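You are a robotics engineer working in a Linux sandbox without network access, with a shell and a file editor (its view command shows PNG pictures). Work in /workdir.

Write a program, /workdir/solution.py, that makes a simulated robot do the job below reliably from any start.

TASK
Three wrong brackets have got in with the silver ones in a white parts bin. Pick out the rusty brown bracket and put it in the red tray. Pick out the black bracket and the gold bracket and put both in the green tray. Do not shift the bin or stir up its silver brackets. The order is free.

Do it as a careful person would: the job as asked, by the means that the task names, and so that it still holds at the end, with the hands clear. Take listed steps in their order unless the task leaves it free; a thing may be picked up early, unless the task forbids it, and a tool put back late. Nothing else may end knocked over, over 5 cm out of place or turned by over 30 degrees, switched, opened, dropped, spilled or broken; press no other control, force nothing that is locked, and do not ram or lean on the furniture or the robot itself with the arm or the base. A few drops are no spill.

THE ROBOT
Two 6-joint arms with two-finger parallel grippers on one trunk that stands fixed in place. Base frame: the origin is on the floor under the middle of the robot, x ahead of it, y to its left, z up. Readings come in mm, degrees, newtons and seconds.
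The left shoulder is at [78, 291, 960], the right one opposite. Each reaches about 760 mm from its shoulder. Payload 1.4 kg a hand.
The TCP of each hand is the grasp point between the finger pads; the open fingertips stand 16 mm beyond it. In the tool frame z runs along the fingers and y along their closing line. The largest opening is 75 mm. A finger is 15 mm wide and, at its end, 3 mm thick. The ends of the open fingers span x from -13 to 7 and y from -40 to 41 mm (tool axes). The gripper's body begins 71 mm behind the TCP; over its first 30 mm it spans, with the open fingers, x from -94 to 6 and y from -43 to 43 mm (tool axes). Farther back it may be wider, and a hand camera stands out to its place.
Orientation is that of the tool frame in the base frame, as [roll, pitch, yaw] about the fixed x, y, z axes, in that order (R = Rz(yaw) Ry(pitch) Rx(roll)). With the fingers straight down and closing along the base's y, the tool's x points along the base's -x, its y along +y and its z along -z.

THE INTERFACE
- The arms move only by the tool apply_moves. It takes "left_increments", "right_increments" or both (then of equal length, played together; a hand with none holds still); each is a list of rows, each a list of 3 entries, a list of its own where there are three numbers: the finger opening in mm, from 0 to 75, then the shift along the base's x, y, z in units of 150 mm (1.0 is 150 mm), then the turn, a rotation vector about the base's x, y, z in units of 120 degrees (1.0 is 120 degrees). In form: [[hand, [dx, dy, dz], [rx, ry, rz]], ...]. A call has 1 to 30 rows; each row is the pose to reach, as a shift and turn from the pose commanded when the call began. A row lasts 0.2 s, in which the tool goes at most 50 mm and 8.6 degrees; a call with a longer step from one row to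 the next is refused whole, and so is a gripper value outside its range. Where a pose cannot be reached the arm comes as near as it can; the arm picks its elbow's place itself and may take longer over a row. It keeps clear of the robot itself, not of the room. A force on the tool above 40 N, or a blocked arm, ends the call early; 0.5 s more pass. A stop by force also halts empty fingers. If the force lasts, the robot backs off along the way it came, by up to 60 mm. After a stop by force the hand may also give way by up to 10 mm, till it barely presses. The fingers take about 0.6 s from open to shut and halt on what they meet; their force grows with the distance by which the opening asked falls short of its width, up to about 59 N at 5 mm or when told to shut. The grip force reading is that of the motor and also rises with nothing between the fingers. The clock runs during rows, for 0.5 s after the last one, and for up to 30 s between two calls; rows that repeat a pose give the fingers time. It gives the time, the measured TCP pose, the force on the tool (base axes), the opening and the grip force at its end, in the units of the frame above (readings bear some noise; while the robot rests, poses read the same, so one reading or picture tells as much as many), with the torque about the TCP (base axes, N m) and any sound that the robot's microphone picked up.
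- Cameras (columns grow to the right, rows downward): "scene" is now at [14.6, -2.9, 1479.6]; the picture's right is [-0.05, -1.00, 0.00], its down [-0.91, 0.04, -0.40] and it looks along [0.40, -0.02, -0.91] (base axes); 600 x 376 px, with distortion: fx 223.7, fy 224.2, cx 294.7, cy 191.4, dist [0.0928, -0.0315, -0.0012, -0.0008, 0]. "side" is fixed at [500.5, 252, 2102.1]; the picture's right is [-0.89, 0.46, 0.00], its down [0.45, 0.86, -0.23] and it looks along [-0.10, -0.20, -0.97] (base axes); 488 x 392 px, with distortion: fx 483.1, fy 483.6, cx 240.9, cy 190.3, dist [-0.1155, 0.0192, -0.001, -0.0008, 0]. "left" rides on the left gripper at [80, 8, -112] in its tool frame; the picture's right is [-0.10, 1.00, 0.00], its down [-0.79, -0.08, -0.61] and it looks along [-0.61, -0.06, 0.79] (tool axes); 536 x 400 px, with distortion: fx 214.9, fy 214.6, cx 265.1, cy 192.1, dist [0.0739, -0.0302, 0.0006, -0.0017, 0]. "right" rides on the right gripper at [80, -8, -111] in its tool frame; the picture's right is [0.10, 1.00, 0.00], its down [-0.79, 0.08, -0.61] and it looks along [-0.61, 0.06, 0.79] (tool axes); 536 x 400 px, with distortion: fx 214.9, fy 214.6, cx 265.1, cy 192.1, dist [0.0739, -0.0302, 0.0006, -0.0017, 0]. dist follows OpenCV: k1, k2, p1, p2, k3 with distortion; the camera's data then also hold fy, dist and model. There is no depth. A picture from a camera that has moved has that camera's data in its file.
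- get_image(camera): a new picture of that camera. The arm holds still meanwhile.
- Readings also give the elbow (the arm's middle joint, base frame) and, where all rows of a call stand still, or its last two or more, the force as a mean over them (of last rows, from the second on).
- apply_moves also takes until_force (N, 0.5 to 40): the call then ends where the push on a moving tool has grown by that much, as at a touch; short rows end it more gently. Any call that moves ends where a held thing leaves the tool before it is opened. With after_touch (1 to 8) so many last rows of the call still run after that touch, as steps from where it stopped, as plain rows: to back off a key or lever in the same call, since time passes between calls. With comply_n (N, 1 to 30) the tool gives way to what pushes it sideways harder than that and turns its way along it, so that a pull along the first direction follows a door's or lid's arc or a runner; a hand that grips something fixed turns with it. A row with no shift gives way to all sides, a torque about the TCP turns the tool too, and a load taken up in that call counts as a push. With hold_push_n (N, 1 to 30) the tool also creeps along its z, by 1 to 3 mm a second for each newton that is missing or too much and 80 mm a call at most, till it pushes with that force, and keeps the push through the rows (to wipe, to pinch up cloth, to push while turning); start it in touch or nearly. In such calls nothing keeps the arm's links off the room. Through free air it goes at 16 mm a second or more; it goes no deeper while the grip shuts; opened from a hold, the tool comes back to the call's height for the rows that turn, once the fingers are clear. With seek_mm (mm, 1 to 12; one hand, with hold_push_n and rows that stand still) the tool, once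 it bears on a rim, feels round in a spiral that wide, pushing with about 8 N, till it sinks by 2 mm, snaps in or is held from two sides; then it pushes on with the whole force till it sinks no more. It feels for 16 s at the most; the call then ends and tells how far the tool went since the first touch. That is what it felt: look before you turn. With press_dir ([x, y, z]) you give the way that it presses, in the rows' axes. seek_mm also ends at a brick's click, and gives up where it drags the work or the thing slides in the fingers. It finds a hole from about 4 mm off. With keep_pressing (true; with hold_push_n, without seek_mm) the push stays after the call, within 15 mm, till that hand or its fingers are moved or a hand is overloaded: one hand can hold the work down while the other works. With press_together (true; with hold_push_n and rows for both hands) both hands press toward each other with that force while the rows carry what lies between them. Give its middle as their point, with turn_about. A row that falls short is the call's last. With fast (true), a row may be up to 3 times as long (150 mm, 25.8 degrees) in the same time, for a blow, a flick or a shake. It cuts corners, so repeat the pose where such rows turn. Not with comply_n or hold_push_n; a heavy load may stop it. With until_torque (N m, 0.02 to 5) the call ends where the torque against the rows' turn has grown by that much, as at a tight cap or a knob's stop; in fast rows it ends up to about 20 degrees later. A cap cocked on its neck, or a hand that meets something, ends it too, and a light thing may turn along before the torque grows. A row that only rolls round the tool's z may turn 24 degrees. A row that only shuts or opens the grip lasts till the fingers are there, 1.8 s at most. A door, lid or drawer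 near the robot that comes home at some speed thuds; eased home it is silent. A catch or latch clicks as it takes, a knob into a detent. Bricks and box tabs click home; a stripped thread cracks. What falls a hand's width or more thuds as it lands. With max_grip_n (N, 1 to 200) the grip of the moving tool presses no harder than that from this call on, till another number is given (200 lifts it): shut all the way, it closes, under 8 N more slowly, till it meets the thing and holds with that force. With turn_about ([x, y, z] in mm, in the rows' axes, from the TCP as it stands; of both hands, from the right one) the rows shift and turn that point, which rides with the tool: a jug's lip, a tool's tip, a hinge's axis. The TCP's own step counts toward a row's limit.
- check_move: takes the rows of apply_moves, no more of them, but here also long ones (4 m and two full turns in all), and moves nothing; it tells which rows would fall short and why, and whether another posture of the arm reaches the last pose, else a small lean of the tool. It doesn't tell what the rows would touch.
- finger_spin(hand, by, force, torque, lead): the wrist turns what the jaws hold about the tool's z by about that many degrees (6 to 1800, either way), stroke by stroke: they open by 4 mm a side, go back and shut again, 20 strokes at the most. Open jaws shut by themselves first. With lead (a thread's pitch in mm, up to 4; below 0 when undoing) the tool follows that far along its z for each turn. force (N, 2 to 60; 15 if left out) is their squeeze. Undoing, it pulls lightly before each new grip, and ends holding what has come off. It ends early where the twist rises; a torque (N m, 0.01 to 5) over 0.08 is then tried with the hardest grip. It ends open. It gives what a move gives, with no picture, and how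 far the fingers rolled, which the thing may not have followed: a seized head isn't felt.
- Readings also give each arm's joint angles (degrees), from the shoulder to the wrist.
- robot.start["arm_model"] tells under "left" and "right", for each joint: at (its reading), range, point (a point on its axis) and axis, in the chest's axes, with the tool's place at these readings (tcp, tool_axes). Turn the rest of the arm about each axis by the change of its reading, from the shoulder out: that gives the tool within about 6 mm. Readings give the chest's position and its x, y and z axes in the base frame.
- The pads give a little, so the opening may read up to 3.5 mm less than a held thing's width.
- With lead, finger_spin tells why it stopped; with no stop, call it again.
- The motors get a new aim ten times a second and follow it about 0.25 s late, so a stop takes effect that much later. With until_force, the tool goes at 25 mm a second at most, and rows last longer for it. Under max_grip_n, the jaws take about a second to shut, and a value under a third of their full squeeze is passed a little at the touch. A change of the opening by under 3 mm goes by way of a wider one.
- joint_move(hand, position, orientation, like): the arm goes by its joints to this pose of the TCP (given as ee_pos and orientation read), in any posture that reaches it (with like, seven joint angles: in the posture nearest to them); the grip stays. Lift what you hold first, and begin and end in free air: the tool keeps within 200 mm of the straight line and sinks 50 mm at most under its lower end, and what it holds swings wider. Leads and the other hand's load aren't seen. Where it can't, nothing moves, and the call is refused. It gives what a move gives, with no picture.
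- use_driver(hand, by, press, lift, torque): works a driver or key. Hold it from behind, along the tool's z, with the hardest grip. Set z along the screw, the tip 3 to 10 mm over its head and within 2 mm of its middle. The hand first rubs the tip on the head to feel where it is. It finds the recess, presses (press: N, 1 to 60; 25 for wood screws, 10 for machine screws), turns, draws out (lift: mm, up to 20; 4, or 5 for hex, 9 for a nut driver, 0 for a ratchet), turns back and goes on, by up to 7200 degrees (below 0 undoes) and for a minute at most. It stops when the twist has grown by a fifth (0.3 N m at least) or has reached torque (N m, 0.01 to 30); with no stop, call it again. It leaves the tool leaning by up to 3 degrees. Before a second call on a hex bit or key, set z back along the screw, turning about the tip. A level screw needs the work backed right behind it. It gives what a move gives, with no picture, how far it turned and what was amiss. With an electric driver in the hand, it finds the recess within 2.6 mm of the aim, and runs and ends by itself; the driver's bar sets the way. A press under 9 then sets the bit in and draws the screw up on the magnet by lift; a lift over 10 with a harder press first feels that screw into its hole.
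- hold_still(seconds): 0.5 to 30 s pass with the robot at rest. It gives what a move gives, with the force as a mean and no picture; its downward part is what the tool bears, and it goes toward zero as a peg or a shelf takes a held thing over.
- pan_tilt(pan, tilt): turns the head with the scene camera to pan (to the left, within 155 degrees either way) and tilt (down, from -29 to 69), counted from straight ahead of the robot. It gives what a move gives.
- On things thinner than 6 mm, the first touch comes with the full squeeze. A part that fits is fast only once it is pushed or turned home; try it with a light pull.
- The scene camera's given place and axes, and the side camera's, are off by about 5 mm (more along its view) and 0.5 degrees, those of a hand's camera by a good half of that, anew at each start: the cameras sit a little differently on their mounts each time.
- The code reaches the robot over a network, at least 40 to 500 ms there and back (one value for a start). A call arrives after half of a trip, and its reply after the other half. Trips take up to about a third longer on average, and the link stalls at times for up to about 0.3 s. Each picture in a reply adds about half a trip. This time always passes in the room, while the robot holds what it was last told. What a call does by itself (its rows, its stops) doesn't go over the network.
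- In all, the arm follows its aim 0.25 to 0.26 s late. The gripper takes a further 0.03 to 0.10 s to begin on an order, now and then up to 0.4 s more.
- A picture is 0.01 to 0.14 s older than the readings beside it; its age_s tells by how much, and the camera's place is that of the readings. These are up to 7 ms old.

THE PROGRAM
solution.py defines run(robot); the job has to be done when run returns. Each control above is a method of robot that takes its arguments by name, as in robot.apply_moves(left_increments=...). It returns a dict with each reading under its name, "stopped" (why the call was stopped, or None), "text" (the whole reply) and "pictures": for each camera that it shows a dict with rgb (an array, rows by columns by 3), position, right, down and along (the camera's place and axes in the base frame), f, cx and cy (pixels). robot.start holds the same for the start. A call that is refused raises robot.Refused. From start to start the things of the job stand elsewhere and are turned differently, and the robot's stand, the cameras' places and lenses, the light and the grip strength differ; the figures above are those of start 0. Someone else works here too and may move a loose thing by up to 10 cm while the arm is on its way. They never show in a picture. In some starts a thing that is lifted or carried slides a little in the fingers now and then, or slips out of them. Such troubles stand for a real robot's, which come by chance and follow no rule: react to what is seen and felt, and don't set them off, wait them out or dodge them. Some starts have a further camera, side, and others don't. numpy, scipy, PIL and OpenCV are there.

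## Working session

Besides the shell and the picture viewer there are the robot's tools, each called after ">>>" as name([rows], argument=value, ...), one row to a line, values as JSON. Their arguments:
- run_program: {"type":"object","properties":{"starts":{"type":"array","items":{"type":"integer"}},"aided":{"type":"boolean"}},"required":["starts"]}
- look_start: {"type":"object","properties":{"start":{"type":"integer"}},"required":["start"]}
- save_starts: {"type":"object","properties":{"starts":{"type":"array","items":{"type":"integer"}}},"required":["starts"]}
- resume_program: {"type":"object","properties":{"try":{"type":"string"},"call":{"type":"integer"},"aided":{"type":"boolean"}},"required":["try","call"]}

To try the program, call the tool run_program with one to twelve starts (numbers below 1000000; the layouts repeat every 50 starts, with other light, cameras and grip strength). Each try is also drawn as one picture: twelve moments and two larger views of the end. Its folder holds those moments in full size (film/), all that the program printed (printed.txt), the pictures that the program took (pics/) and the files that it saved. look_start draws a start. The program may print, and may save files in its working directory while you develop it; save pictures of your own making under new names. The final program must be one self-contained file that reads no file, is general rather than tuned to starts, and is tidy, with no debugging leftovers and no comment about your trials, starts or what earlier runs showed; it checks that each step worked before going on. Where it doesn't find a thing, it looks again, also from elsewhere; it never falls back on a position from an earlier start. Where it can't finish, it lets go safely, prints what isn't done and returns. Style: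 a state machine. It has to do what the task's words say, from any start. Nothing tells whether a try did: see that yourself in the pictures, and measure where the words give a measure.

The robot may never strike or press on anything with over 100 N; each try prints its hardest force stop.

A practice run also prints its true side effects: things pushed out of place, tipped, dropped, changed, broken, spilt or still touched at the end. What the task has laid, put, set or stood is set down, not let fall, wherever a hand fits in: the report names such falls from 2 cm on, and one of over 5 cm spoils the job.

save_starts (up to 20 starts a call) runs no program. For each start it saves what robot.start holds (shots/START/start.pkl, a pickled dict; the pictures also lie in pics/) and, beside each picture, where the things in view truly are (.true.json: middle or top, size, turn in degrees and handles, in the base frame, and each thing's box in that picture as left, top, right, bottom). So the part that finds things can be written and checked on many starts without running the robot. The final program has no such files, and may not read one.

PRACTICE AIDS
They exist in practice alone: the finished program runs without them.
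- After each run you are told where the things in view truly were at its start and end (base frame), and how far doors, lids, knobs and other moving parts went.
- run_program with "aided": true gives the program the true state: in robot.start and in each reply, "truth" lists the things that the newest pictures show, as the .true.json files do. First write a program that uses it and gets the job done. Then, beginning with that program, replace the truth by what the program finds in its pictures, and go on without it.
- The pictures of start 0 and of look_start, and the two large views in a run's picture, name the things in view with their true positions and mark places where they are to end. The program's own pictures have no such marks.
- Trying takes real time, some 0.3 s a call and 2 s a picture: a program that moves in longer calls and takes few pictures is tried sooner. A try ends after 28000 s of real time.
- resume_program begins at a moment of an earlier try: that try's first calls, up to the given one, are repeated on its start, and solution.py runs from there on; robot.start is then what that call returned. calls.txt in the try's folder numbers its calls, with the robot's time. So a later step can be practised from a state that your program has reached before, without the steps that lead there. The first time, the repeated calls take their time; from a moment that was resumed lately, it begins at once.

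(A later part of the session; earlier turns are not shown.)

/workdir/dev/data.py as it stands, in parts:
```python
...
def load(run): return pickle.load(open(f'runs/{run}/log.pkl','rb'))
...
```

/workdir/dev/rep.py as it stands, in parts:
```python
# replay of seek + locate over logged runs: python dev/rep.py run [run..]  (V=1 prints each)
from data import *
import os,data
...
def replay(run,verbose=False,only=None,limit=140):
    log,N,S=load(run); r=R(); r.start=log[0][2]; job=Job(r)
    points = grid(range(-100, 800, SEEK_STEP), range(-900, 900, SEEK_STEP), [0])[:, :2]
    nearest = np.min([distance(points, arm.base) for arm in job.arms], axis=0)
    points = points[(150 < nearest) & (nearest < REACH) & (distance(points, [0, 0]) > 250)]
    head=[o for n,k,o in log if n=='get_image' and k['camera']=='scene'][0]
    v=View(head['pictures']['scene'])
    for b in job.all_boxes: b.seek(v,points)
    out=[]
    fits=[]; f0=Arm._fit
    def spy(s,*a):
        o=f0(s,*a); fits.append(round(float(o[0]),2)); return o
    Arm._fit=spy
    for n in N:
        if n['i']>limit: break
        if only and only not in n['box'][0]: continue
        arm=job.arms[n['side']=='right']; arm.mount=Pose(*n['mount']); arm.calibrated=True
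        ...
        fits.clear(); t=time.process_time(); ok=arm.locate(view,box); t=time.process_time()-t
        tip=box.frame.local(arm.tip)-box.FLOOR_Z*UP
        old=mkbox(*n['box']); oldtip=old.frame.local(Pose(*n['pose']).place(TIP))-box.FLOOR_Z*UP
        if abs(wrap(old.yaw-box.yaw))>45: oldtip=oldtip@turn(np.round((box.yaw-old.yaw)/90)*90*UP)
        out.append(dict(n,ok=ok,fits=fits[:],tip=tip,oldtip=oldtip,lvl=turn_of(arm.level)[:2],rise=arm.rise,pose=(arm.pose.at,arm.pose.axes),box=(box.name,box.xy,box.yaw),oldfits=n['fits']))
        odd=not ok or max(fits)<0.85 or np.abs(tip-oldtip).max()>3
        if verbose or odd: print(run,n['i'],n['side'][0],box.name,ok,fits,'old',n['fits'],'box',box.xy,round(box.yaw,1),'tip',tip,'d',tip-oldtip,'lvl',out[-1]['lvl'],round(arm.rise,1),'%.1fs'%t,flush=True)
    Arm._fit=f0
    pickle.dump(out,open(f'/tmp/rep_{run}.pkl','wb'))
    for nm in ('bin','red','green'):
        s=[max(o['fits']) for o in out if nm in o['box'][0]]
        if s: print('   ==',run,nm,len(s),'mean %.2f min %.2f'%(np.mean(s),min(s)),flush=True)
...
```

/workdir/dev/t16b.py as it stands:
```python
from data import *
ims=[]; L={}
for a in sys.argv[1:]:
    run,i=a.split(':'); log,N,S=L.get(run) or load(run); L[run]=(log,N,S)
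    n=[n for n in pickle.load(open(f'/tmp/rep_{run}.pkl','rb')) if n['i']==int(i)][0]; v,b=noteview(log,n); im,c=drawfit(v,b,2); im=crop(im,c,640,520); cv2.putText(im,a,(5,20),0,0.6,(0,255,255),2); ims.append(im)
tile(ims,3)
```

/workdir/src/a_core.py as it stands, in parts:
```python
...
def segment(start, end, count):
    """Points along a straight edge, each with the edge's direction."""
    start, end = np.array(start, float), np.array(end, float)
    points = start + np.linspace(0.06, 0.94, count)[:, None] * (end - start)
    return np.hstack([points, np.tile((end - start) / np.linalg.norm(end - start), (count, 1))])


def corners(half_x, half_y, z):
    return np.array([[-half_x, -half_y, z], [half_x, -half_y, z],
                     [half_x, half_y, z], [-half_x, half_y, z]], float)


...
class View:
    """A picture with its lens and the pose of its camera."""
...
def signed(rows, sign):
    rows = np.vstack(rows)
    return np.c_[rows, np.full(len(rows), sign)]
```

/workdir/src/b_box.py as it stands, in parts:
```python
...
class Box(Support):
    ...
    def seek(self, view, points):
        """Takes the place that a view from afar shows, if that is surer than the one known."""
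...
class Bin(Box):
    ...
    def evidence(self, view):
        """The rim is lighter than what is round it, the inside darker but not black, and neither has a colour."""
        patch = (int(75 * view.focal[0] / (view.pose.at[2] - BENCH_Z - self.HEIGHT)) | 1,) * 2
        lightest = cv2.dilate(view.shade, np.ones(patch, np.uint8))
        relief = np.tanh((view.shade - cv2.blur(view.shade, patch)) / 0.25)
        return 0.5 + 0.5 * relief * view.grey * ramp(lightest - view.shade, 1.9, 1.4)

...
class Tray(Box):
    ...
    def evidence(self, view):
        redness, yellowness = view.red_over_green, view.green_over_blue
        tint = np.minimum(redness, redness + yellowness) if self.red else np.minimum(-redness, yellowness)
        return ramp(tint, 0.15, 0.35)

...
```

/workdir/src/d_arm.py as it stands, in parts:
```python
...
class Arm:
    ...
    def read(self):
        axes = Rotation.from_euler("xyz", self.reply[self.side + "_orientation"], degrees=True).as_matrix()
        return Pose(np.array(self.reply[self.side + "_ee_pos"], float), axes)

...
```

View /workdir/dev/m.png

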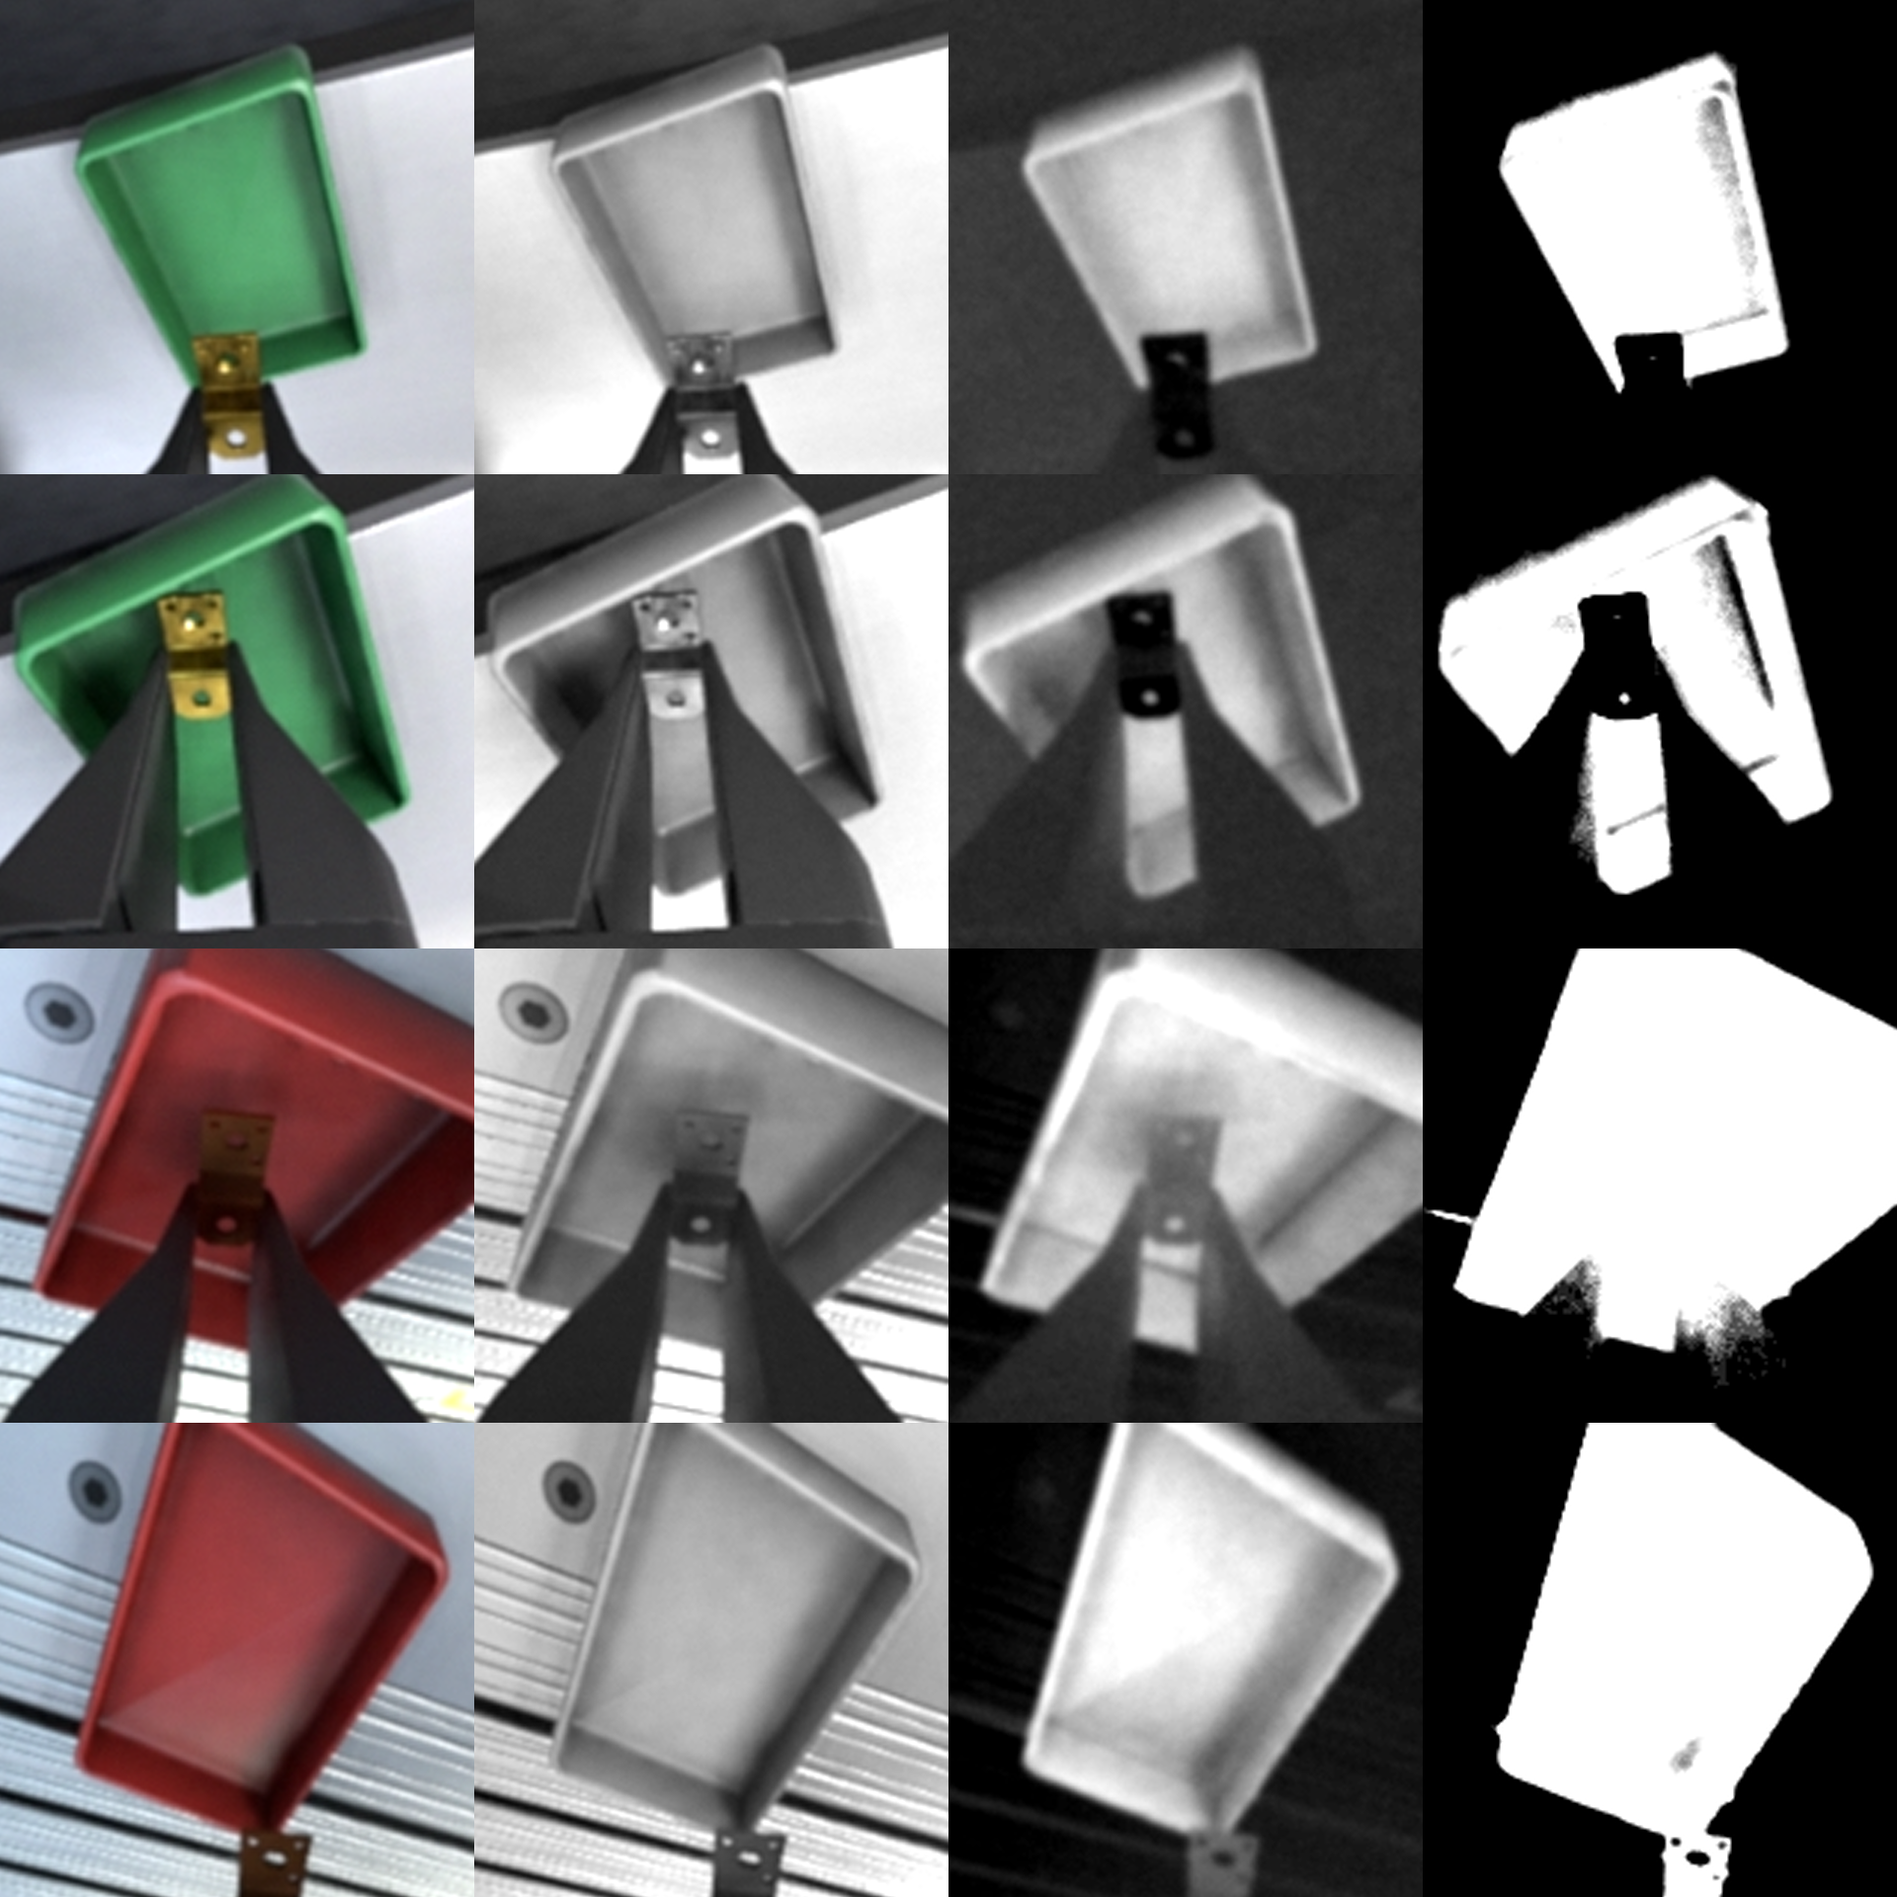

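```bash
cd /workdir; export PYTHONPATH=$PYTHONPATH:dev; cat > dev/t20.py <<'E'
from rep import *
import data
kind,c,k,rim,inner=sys.argv[1].split(','); c=float(c); k=float(k); inner=float(inner)
def channel(self,view):
    own, other = (view.rgb[..., band] for band in ((0, 1) if self.red else (1, 0)))
    ev=self.evidence(view)
    if kind=='c': return (np.minimum(own-other,c)-k*np.maximum(other-100,0))/100
    if kind=='d': return (c*ev-k*np.maximum(other-100,0))/100
    if kind=='e': return (ev*(c+k*own)-np.maximum(other-100,0))/100
    if kind=='f': return (np.minimum(3*(own-other),c+k*own)-np.maximum(other-100,0))/100
    if kind=='o': return -other/100
def edges(self,camera):
    top, foot = corners(*self.OUTER, self.HEIGHT), corners(*self.FOOT, 0)
    inn=corners(52.5-inner,37.5-inner,self.HEIGHT)
    edges = []
    for i in range(4):
        j = (i + 1) % 4
        facing = np.cross(top[j] - top[i], top[i] - foot[i]) @ (camera.at - top[i]) > 0
        outline = foot if facing else top
        edges.append(signed([segment(outline[i], outline[j], 24)[1:-1]], 0 if facing and rim in 'FA' else -1))
        if rim in 'aA' or (rim in 'fF' and facing): edges.append(signed([segment(inn[i], inn[j], 24)[1:-1]], 1))
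    return np.vstack(edges)
Tray.channel=channel; Tray.edges=edges
import io,contextlib
tot=[]
for run in sys.argv[2:]:
    with contextlib.redirect_stdout(io.StringIO()) as f: replay(run,True,'tray')
    if os.environ.get('V'): print(f.getvalue())
    o=pickle.load(open(f'/tmp/rep_{run}.pkl','rb'))
    for nm in('red','green'):
        q=[x for x in o if nm in x['box'][0]]
        if not q: continue
        xy=np.array([np.r_[x['box'][1],x['rise'],x['lvl']] for x in q]); sh=np.array([max(x['fits']) for x in q]); d=np.array([x['tip']-x['oldtip'] for x in q])
        tot.append(np.r_[sh.mean(),sh.min(),xy.std(0),np.abs(d).mean(0),d[:,2].mean()])
        if os.environ.get('W'): print(run,nm,np.array2string(tot[-1],precision=2))
print(sys.argv[1],np.array2string(np.mean(tot,0),precision=2),'min',np.min(tot,0)[1])
E
sed -i "s#/tmp/rep_{run}.pkl#/tmp/rep{os.environ.get(\"TAG\",\"\")}_{run}.pkl#" dev/rep.py dev/t20.py dev/t16b.py
sed -i 's/^from data import \*$/from data import *\nimport os/' dev/t16b.py
R="012_start0 012_start10 012_start28 013_start51 013_start52 013_start55 013_start65 013_start74 013_start89"
(for v in o,0,0,n,3 c,20,1,n,3 d,40,1,n,3 e,0,1,f,3 e,20,0.5,f,3; do TAG=a python dev/t20.py $v $R; done > /tmp/a.txt 2>&1 & for v in e,0,1,F,3 e,0,1,a,3 f,0,1,f,3 f,0,1,F,3 f,0,1,a,3; do TAG=b python dev/t20.py $v $R; done > /tmp/b.txt 2>&1; wait); echo "share mean,min | sd x y rise lvl lvl | |d| xyz | dz"; cat /tmp/a.txt /tmp/b.txt
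```

```text
share mean,min | sd x y rise lvl lvl | |d| xyz | dz
Traceback (most recent call last):
  File "/workdir/dev/t20.py", line 27, in <module>
    with contextlib.redirect_stdout(io.StringIO()) as f: replay(run,True,'tray')
                                                         ~~~~~~^^^^^^^^^^^^^^^^^
  File "/workdir/dev/rep.py", line 29, in replay
    fits.clear(); t=time.process_time(); ok=arm.locate(view,box); t=time.process_time()-t
                                            ~~~~~~~~~~^^^^^^^^^^
  File "<string>", line 824, in locate
  File "<string>", line 318, in frame
TypeError: Value after * must be an iterable, not NoneType
Traceback (most recent call last):
  File "/workdir/dev/t20.py", line 27, in <module>
    with contextlib.redirect_stdout(io.StringIO()) as f: replay(run,True,'tray')
                                                         ~~~~~~^^^^^^^^^^^^^^^^^
  File "/workdir/dev/rep.py", line 29, in replay
    fits.clear(); t=time.process_time(); ok=arm.locate(view,box); t=time.process_time()-t
                                            ~~~~~~~~~~^^^^^^^^^^
  File "<string>", line 824, in locate
  File "<string>", line 318, in frame
TypeError: Value after * must be an iterable, not NoneType
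Traceback (most recent call last):
  File "/workdir/dev/t20.py", line 27, in <module>
    with contextlib.redirect_stdout(io.StringIO()) as f: replay(run,True,'tray')
                                                         ~~~~~~^^^^^^^^^^^^^^^^^
  File "/workdir/dev/rep.py", line 29, in replay
    fits.clear(); t=time.process_time(); ok=arm.locate(view,box); t=time.process_time()-t
                                            ~~~~~~~~~~^^^^^^^^^^
  File "<string>", line 824, in locate
  File "<string>", line 318, in frame
TypeError: Value after * must be an iterable, not NoneType
Traceback (most recent call last):
  File "/workdir/dev/t20.py", line 27, in <module>
    with contextlib.redirect_stdout(io.StringIO()) as f: replay(run,True,'tray')
                                                         ~~~~~~^^^^^^^^^^^^^^^^^
  File "/workdir/dev/rep.py", line 29, in replay
    fits.clear(); t=time.process_time(); ok=arm.locate(view,box); t=time.process_time()-t
                                            ~~~~~~~~~~^^^^^^^^^^
  File "<string>", line 824, in locate
  File "<string>", line 318, in frame
TypeError: Value after * must be an iterable, not NoneType
Traceback (most recent call last):
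  File "/workdir/dev/t20.py", line 27, in <module>
    with contextlib.redirect_stdout(io.StringIO()) as f: replay(run,True,'tray')
                                                         ~~~~~~^^^^^^^^^^^^^^^^^
  File "/workdir/dev/rep.py", line 29, in replay
    fits.clear(); t=time.process_time(); ok=arm.locate(view,box); t=time.process_time()-t
                                            ~~~~~~~~~~^^^^^^^^^^
  File "<string>", line 824, in locate
  File "<string>", line 318, in frame
TypeError: Value after * must be an iterable, not NoneType
Traceback (most recent call last):
  File "/workdir/dev/t20.py", line 27, in <module>
    with contextlib.redirect_stdout(io.StringIO()) as f: replay(run,True,'tray')
                                                         ~~~~~~^^^^^^^^^^^^^^^^^
  File "/workdir/dev/rep.py", line 29, in replay
    fits.clear(); t=time.process_time(); ok=arm.locate(view,box); t=time.process_time()-t
                                            ~~~~~~~~~~^^^^^^^^^^
  File "<string>", line 824, in locate
  File "<string>", line 318, in frame
TypeError: Value after * must be an iterable, not NoneType
Traceback (most recent call last):
  File "/workdir/dev/t20.py", line 27, in <module>
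    with contextlib.redirect_stdout(io.StringIO()) as f: replay(run,True,'tray')
                                                         ~~~~~~^^^^^^^^^^^^^^^^^
  File "/workdir/dev/rep.py", line 29, in replay
    fits.clear(); t=time.process_time(); ok=arm.locate(view,box); t=time.process_time()-t
                                            ~~~~~~~~~~^^^^^^^^^^
  File "<string>", line 824, in locate
  File "<string>", line 318, in frame
TypeError: Value after * must be an iterable, not NoneType
Traceback (most recent call last):
  File "/workdir/dev/t20.py", line 27, in <module>
    with contextlib.redirect_stdout(io.StringIO()) as f: replay(run,True,'tray')
                                                         ~~~~~~^^^^^^^^^^^^^^^^^
  File "/workdir/dev/rep.py", line 29, in replay
    fits.clear(); t=time.process_time(); ok=arm.locate(view,box); t=time.process_time()-t
                                            ~~~~~~~~~~^^^^^^^^^^
  File "<string>", line 824, in locate
  File "<string>", line 318, in frame
TypeError: Value after * must be an iterable, not NoneType
Traceback (most recent call last):
  File "/workdir/dev/t20.py", line 27, in <module>
    with contextlib.redirect_stdout(io.StringIO()) as f: replay(run,True,'tray')
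                                                         ~~~~~~^^^^^^^^^^^^^^^^^
  File "/workdir/dev/rep.py", line 29, in replay
    fits.clear(); t=time.process_time(); ok=arm.locate(view,box); t=time.process_time()-t
                                            ~~~~~~~~~~^^^^^^^^^^
  File "<string>", line 824, in locate
  File "<string>", line 318, in frame
TypeError: Value after * must be an iterable, not NoneType
Traceback (most recent call last):
  File "/workdir/dev/t20.py", line 27, in <module>
    with contextlib.redirect_stdout(io.StringIO()) as f: replay(run,True,'tray')
                                                         ~~~~~~^^^^^^^^^^^^^^^^^
  File "/workdir/dev/rep.py", line 29, in replay
    fits.clear(); t=time.process_time(); ok=arm.locate(view,box); t=time.process_time()-t
                                            ~~~~~~~~~~^^^^^^^^^^
  File "<string>", line 824, in locate
  File "<string>", line 318, in frame
TypeError: Value after * must be an iterable, not NoneType
```

```bash
cd /workdir; export PYTHONPATH=$PYTHONPATH:dev; grep -h seek runs/01[23]_*/trace.txt | cut -c1-80 | head -40; python - <<'E'
from data import *
for run in "012_start0 012_start10 012_start28".split():
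    log,N,S=load(run); print(run,[(n,k.get('camera')) for n,k,o in log[:10]], set(n['box'][0] for n in N))
E
```

```text
  6    seek bin 1.11 [453.5, 22.6] 0.4
  6    seek red tray 1.45 [427.9, -217.3] 6.4
  6    seek green tray 1.52 [392.3, 255.7] -54.9
  6    seek bin 1.11 [557.6, 28.7] -2.2
  6    seek red tray 1.39 [465.8, -227.2] -66.9
  6    seek green tray 1.32 [538.7, 279.3] -0.3
  6    seek bin 1.11 [304.4, 330.7] 45.4
  6    seek red tray 1.54 [403.6, 92.7] -48.5
  6    seek green tray 0.0 False 0.0
  7    seek green tray 1.34 [136.5, 534.5] 63.0
  6    seek bin 1.11 [452.7, 65.0] 0.4
  6    seek red tray 1.53 [512.0, -169.3] 79.5
  6    seek green tray 1.49 [467.5, 302.8] -47.8
  6    seek bin 1.11 [501.9, -29.5] 0.7
  6    seek red tray 1.5 [490.2, -185.1] 53.2
  6    seek green tray 1.48 [527.5, 153.1] 12.5
  6    seek bin 1.11 [548.2, 14.8] 0.9
  6    seek red tray 1.42 [445.0, -216.9] 32.4
  6    seek green tray 1.26 [634.4, 167.2] -37.4
  6    seek bin 1.11 [508.2, 85.2] 0.4
  6    seek red tray 1.51 [457.9, -58.9] 65.5
  6    seek green tray 1.27 [568.8, 287.0] 63.7
  6    seek bin 1.11 [451.8, 27.0] 0.4
  6    seek red tray 1.49 [566.4, -194.0] -8.9
  6    seek green tray 1.44 [340.6, 264.0] 8.3
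  6    seek bin 1.1 [336.1, -311.2] -45.9
  6    seek red tray 1.26 [208.4, -503.5] -18.3
  6    seek green tray 1.53 [426.3, -97.3] 68.0
 23    seek bin 1.1 [336.0, -311.0] 133.8
210    seek bin 1.11 [336.1, -311.4] 134.1
012_start0 [('start', None), ('joint_move', None), ('apply_moves', None), ('joint_move', None), ('apply_moves', None), ('pan_tilt', None), ('get_image', 'scene'), ('check_move', None), ('apply_moves', None), ('get_image', 'right')] {'red tray', 'green tray', 'bin'}
012_start10 [('start', None), ('joint_move', None), ('apply_moves', None), ('joint_move', None), ('apply_moves', None), ('pan_tilt', None), ('get_image', 'scene'), ('check_move', None), ('apply_moves', None), ('apply_moves', None)] {'red tray', 'green tray', 'bin'}
012_start28 [('start', None), ('joint_move', None), ('apply_moves', None), ('joint_move', None), ('apply_moves', None), ('pan_tilt', None), ('get_image', 'scene'), ('get_image', 'side'), ('check_move', None), ('apply_moves', None)] {'red tray', 'green tray', 'bin'}
```

```bash
cd /workdir; export PYTHONPATH=$PYTHONPATH:dev; python - <<'E'
s=open('dev/rep.py').read()
s=s.replace("""    head=[o for n,k,o in log if n=='get_image' and k['camera']=='scene'][0]
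    v=View(head['pictures']['scene'])
    for b in job.all_boxes: b.seek(v,points)
""","""    cache=f'/tmp/seek_{run}.pkl'
    if not os.path.exists(cache):
        for n,k,o in log[:N[0]['i']]:
            if n=='get_image' and k['camera'] in('scene','side'):
                for b in job.all_boxes:
                    if b.certainty<1: b.seek(View(o['pictures'][k['camera']]),points)
        pickle.dump([(b.xy,b.yaw) for b in job.all_boxes],open(cache+str(os.getpid()),'wb')); os.rename(cache+str(os.getpid()),cache)
    for b,(xy,yaw) in zip(job.all_boxes,pickle.load(open(cache,'rb'))): b.xy,b.yaw=xy,yaw
""")
open('dev/rep.py','w').write(s)
E
R="012_start0 012_start10 012_start28 013_start51 013_start52 013_start55 013_start65 013_start74 013_start89"
(for v in o,0,0,n,3 c,20,1,n,3 d,40,1,n,3 e,0,1,f,3 e,20,0.5,f,3; do TAG=a python dev/t20.py $v $R; done > /tmp/a.txt 2>&1 & for v in e,0,1,F,3 e,0,1,a,3 f,0,1,f,3 f,0,1,F,3 f,0,1,a,3; do TAG=b python dev/t20.py $v $R; done > /tmp/b.txt 2>&1; wait); echo "share mean,min | sd x y rise lvl lvl | |d| xyz | dz"; tail -n 8 /tmp/a.txt /tmp/b.txt
```

```text
share mean,min | sd x y rise lvl lvl | |d| xyz | dz
==> /tmp/a.txt <==
o,0,0,n,3 [ 0.96  0.9   1.42  1.69  1.1   0.79  0.52  0.19  0.18  0.16 -0.04] min 0.7
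c,20,1,n,3 [ 0.92  0.83  1.54  1.36  0.88  0.5   0.43  1.96  1.52  2.27 -2.15] min 0.59
d,40,1,n,3 [ 0.94  0.84  1.85  1.8   0.89  0.67  0.62  2.27  1.65  1.32 -0.02] min 0.66
e,0,1,f,3 [ 0.79  0.63  1.25  1.12  0.56  0.46  0.5   1.94  1.67  1.88 -0.77] min 0.47
e,20,0.5,f,3 [ 0.8   0.65  1.5   1.5   0.76  0.56  0.54  2.04  2.05  1.99 -0.57] min 0.49

==> /tmp/b.txt <==
e,0,1,F,3 [0.79 0.62 1.73 2.28 1.19 0.61 0.9  3.06 1.85 1.76 0.34] min 0.3
e,0,1,a,3 [ 0.84  0.71  1.24  1.12  0.8   0.53  0.5   1.67  1.48  1.52 -0.49] min 0.56
f,0,1,f,3 [ 0.89  0.76  0.91  1.1   0.8   0.34  0.35  1.87  1.36  1.67 -1.47] min 0.52
f,0,1,F,3 [ 0.89  0.73  0.99  1.16  0.83  0.36  0.48  1.83  1.29  1.6  -1.39] min 0.38
f,0,1,a,3 [ 0.9   0.81  0.84  1.06  0.84  0.31  0.32  1.76  1.23  1.67 -1.51] min 0.66
```

```bash
cd /workdir; export PYTHONPATH=$PYTHONPATH:dev
R="012_start0 012_start10 012_start28 013_start51 013_start52 013_start55 013_start65 013_start74 013_start89"
(for v in f,0,1,a,2.4 f,0,1,a,3.6 f,-30,1,a,3 ; do TAG=a python dev/t20.py $v $R; done > /tmp/a.txt 2>&1 & for v in f,10,0.7,a,3 f,0,1,a,2.7 ; do TAG=b python dev/t20.py $v $R; done > /tmp/b.txt 2>&1; W=1 TAG=b python dev/t20.py f,0,1,a,3 $R >> /tmp/b.txt;  wait); echo "share mean,min | sd x y rise lvl lvl | |d| xyz | dz"; tail -n 28 /tmp/a.txt /tmp/b.txt; python - <<'E'
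import pickle,glob
for f in sorted(glob.glob('/tmp/repb_*')):
    for o in pickle.load(open(f,'rb')):
        if max(o['fits'])<0.8: print(f[10:-4],o['i'],o['box'][0],o['fits'],o['tip'].round())
E
```

```text
share mean,min | sd x y rise lvl lvl | |d| xyz | dz
==> /tmp/a.txt <==
f,0,1,a,2.4 [ 0.92  0.85  0.82  1.03  0.66  0.29  0.3   1.43  1.03  1.03 -0.62] min 0.71
f,0,1,a,3.6 [ 0.83  0.67  0.89  1.15  1.03  0.35  0.37  2.33  1.64  2.56 -2.42] min 0.48
f,-30,1,a,3 [ 0.92  0.84  0.89  1.14  0.85  0.31  0.31  1.97  1.38  2.08 -1.98] min 0.69

==> /tmp/b.txt <==
f,10,0.7,a,3 [ 0.9   0.82  0.88  1.11  0.89  0.34  0.3   1.86  1.33  1.9  -1.78] min 0.69
f,0,1,a,2.7 [ 0.92  0.85  0.84  1.04  0.72  0.28  0.28  1.55  1.12  1.32 -1.09] min 0.73
012_start0 red [ 0.92  0.82  0.52  0.66  1.15  0.94  0.18  2.2   0.78  1.76 -1.76]
012_start0 green [ 0.88  0.83  0.34  0.65  1.25  0.05  0.59  0.44  0.45  1.2  -1.2 ]
012_start10 red [ 0.9   0.78  0.82  0.73  0.72  0.22  0.04  0.57  1.91  1.05 -1.05]
012_start10 green [ 0.85  0.74  0.72  2.13  0.87  0.27  0.31  2.88  0.61  3.41 -3.41]
012_start28 red [ 0.94  0.89  0.86  0.76  0.45  0.1   0.12  0.9   0.22  1.36 -1.36]
012_start28 green [ 0.94  0.87  1.01  1.05  0.73  0.31  0.23  2.34  1.99  1.6  -1.6 ]
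013_start51 red [ 0.86  0.78  0.75  0.78  0.57  0.32  0.13  0.34  2.07  1.06 -1.06]
013_start51 green [ 0.92  0.84  0.33  2.08  1.74  0.34  0.36  2.46  1.63  2.63 -2.63]
013_start52 red [ 0.92  0.85  0.46  0.59  0.48  0.17  0.12  0.44  1.79  1.03 -1.03]
013_start52 green [ 0.92  0.82  1.3   1.81  1.42  0.42  0.55  1.63  1.49  1.77 -1.77]
013_start55 red [ 0.88  0.75  0.11  0.87  0.67  0.26  0.23  1.88  0.16  1.74 -1.74]
013_start55 green [ 0.83  0.68  1.21  1.77  0.9   0.48  1.12  2.06  1.03  0.86 -0.25]
013_start65 red [ 0.92  0.81  1.14  0.53  0.44  0.24  0.2   0.78  2.4   1.82 -1.82]
013_start65 green [ 0.95  0.84  0.52  1.6   0.77  0.24  0.43  0.63  2.25  1.16 -1.12]
013_start74 red [ 0.87  0.66  0.4   0.98  0.28  0.57  0.19  0.45  0.42  0.96 -0.67]
013_start74 green [ 0.95  0.86  3.5   1.    1.37  0.35  0.23  8.72  2.15  4.03 -2.21]
013_start89 red [ 0.94  0.9   0.45  0.48  0.68  0.09  0.29  1.13  0.18  1.74 -1.74]
013_start89 green [ 0.91  0.87  0.77  0.52  0.61  0.3   0.51  1.84  0.67  0.8  -0.8 ]
f,0,1,a,3 [ 0.9   0.81  0.84  1.06  0.84  0.31  0.32  1.76  1.23  1.67 -1.51] min 0.66
012_start10 29 red tray [0.77, 0.78] [ 0.  3. 35.]
012_start10 62 green tray [0.74, 0.74] [23.  2. 14.]
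012_start10 88 green tray [0.78, 0.78] [-21.   1.  31.]
012_start10 90 green tray [0.74, 0.75] [-19.  -0.  14.]
013_start51 31 red tray [0.78, 0.78] [-0. -0. 17.]
013_start55 29 red tray [0.73, 0.75] [-4. -1. 35.]
013_start55 61 green tray [0.7, 0.72] [12.  8. 37.]
013_start55 63 green tray [0.68, 0.72] [18. 11. 38.]
013_start55 65 green tray [0.75, 0.73] [22.  6. 39.]
013_start55 67 green tray [0.66, 0.68] [18.  5. 18.]
013_start55 96 green tray [0.78, 0.76] [-25.   3.  37.]
013_start74 29 red tray [0.65, 0.66] [-3. -5. 14.]
```

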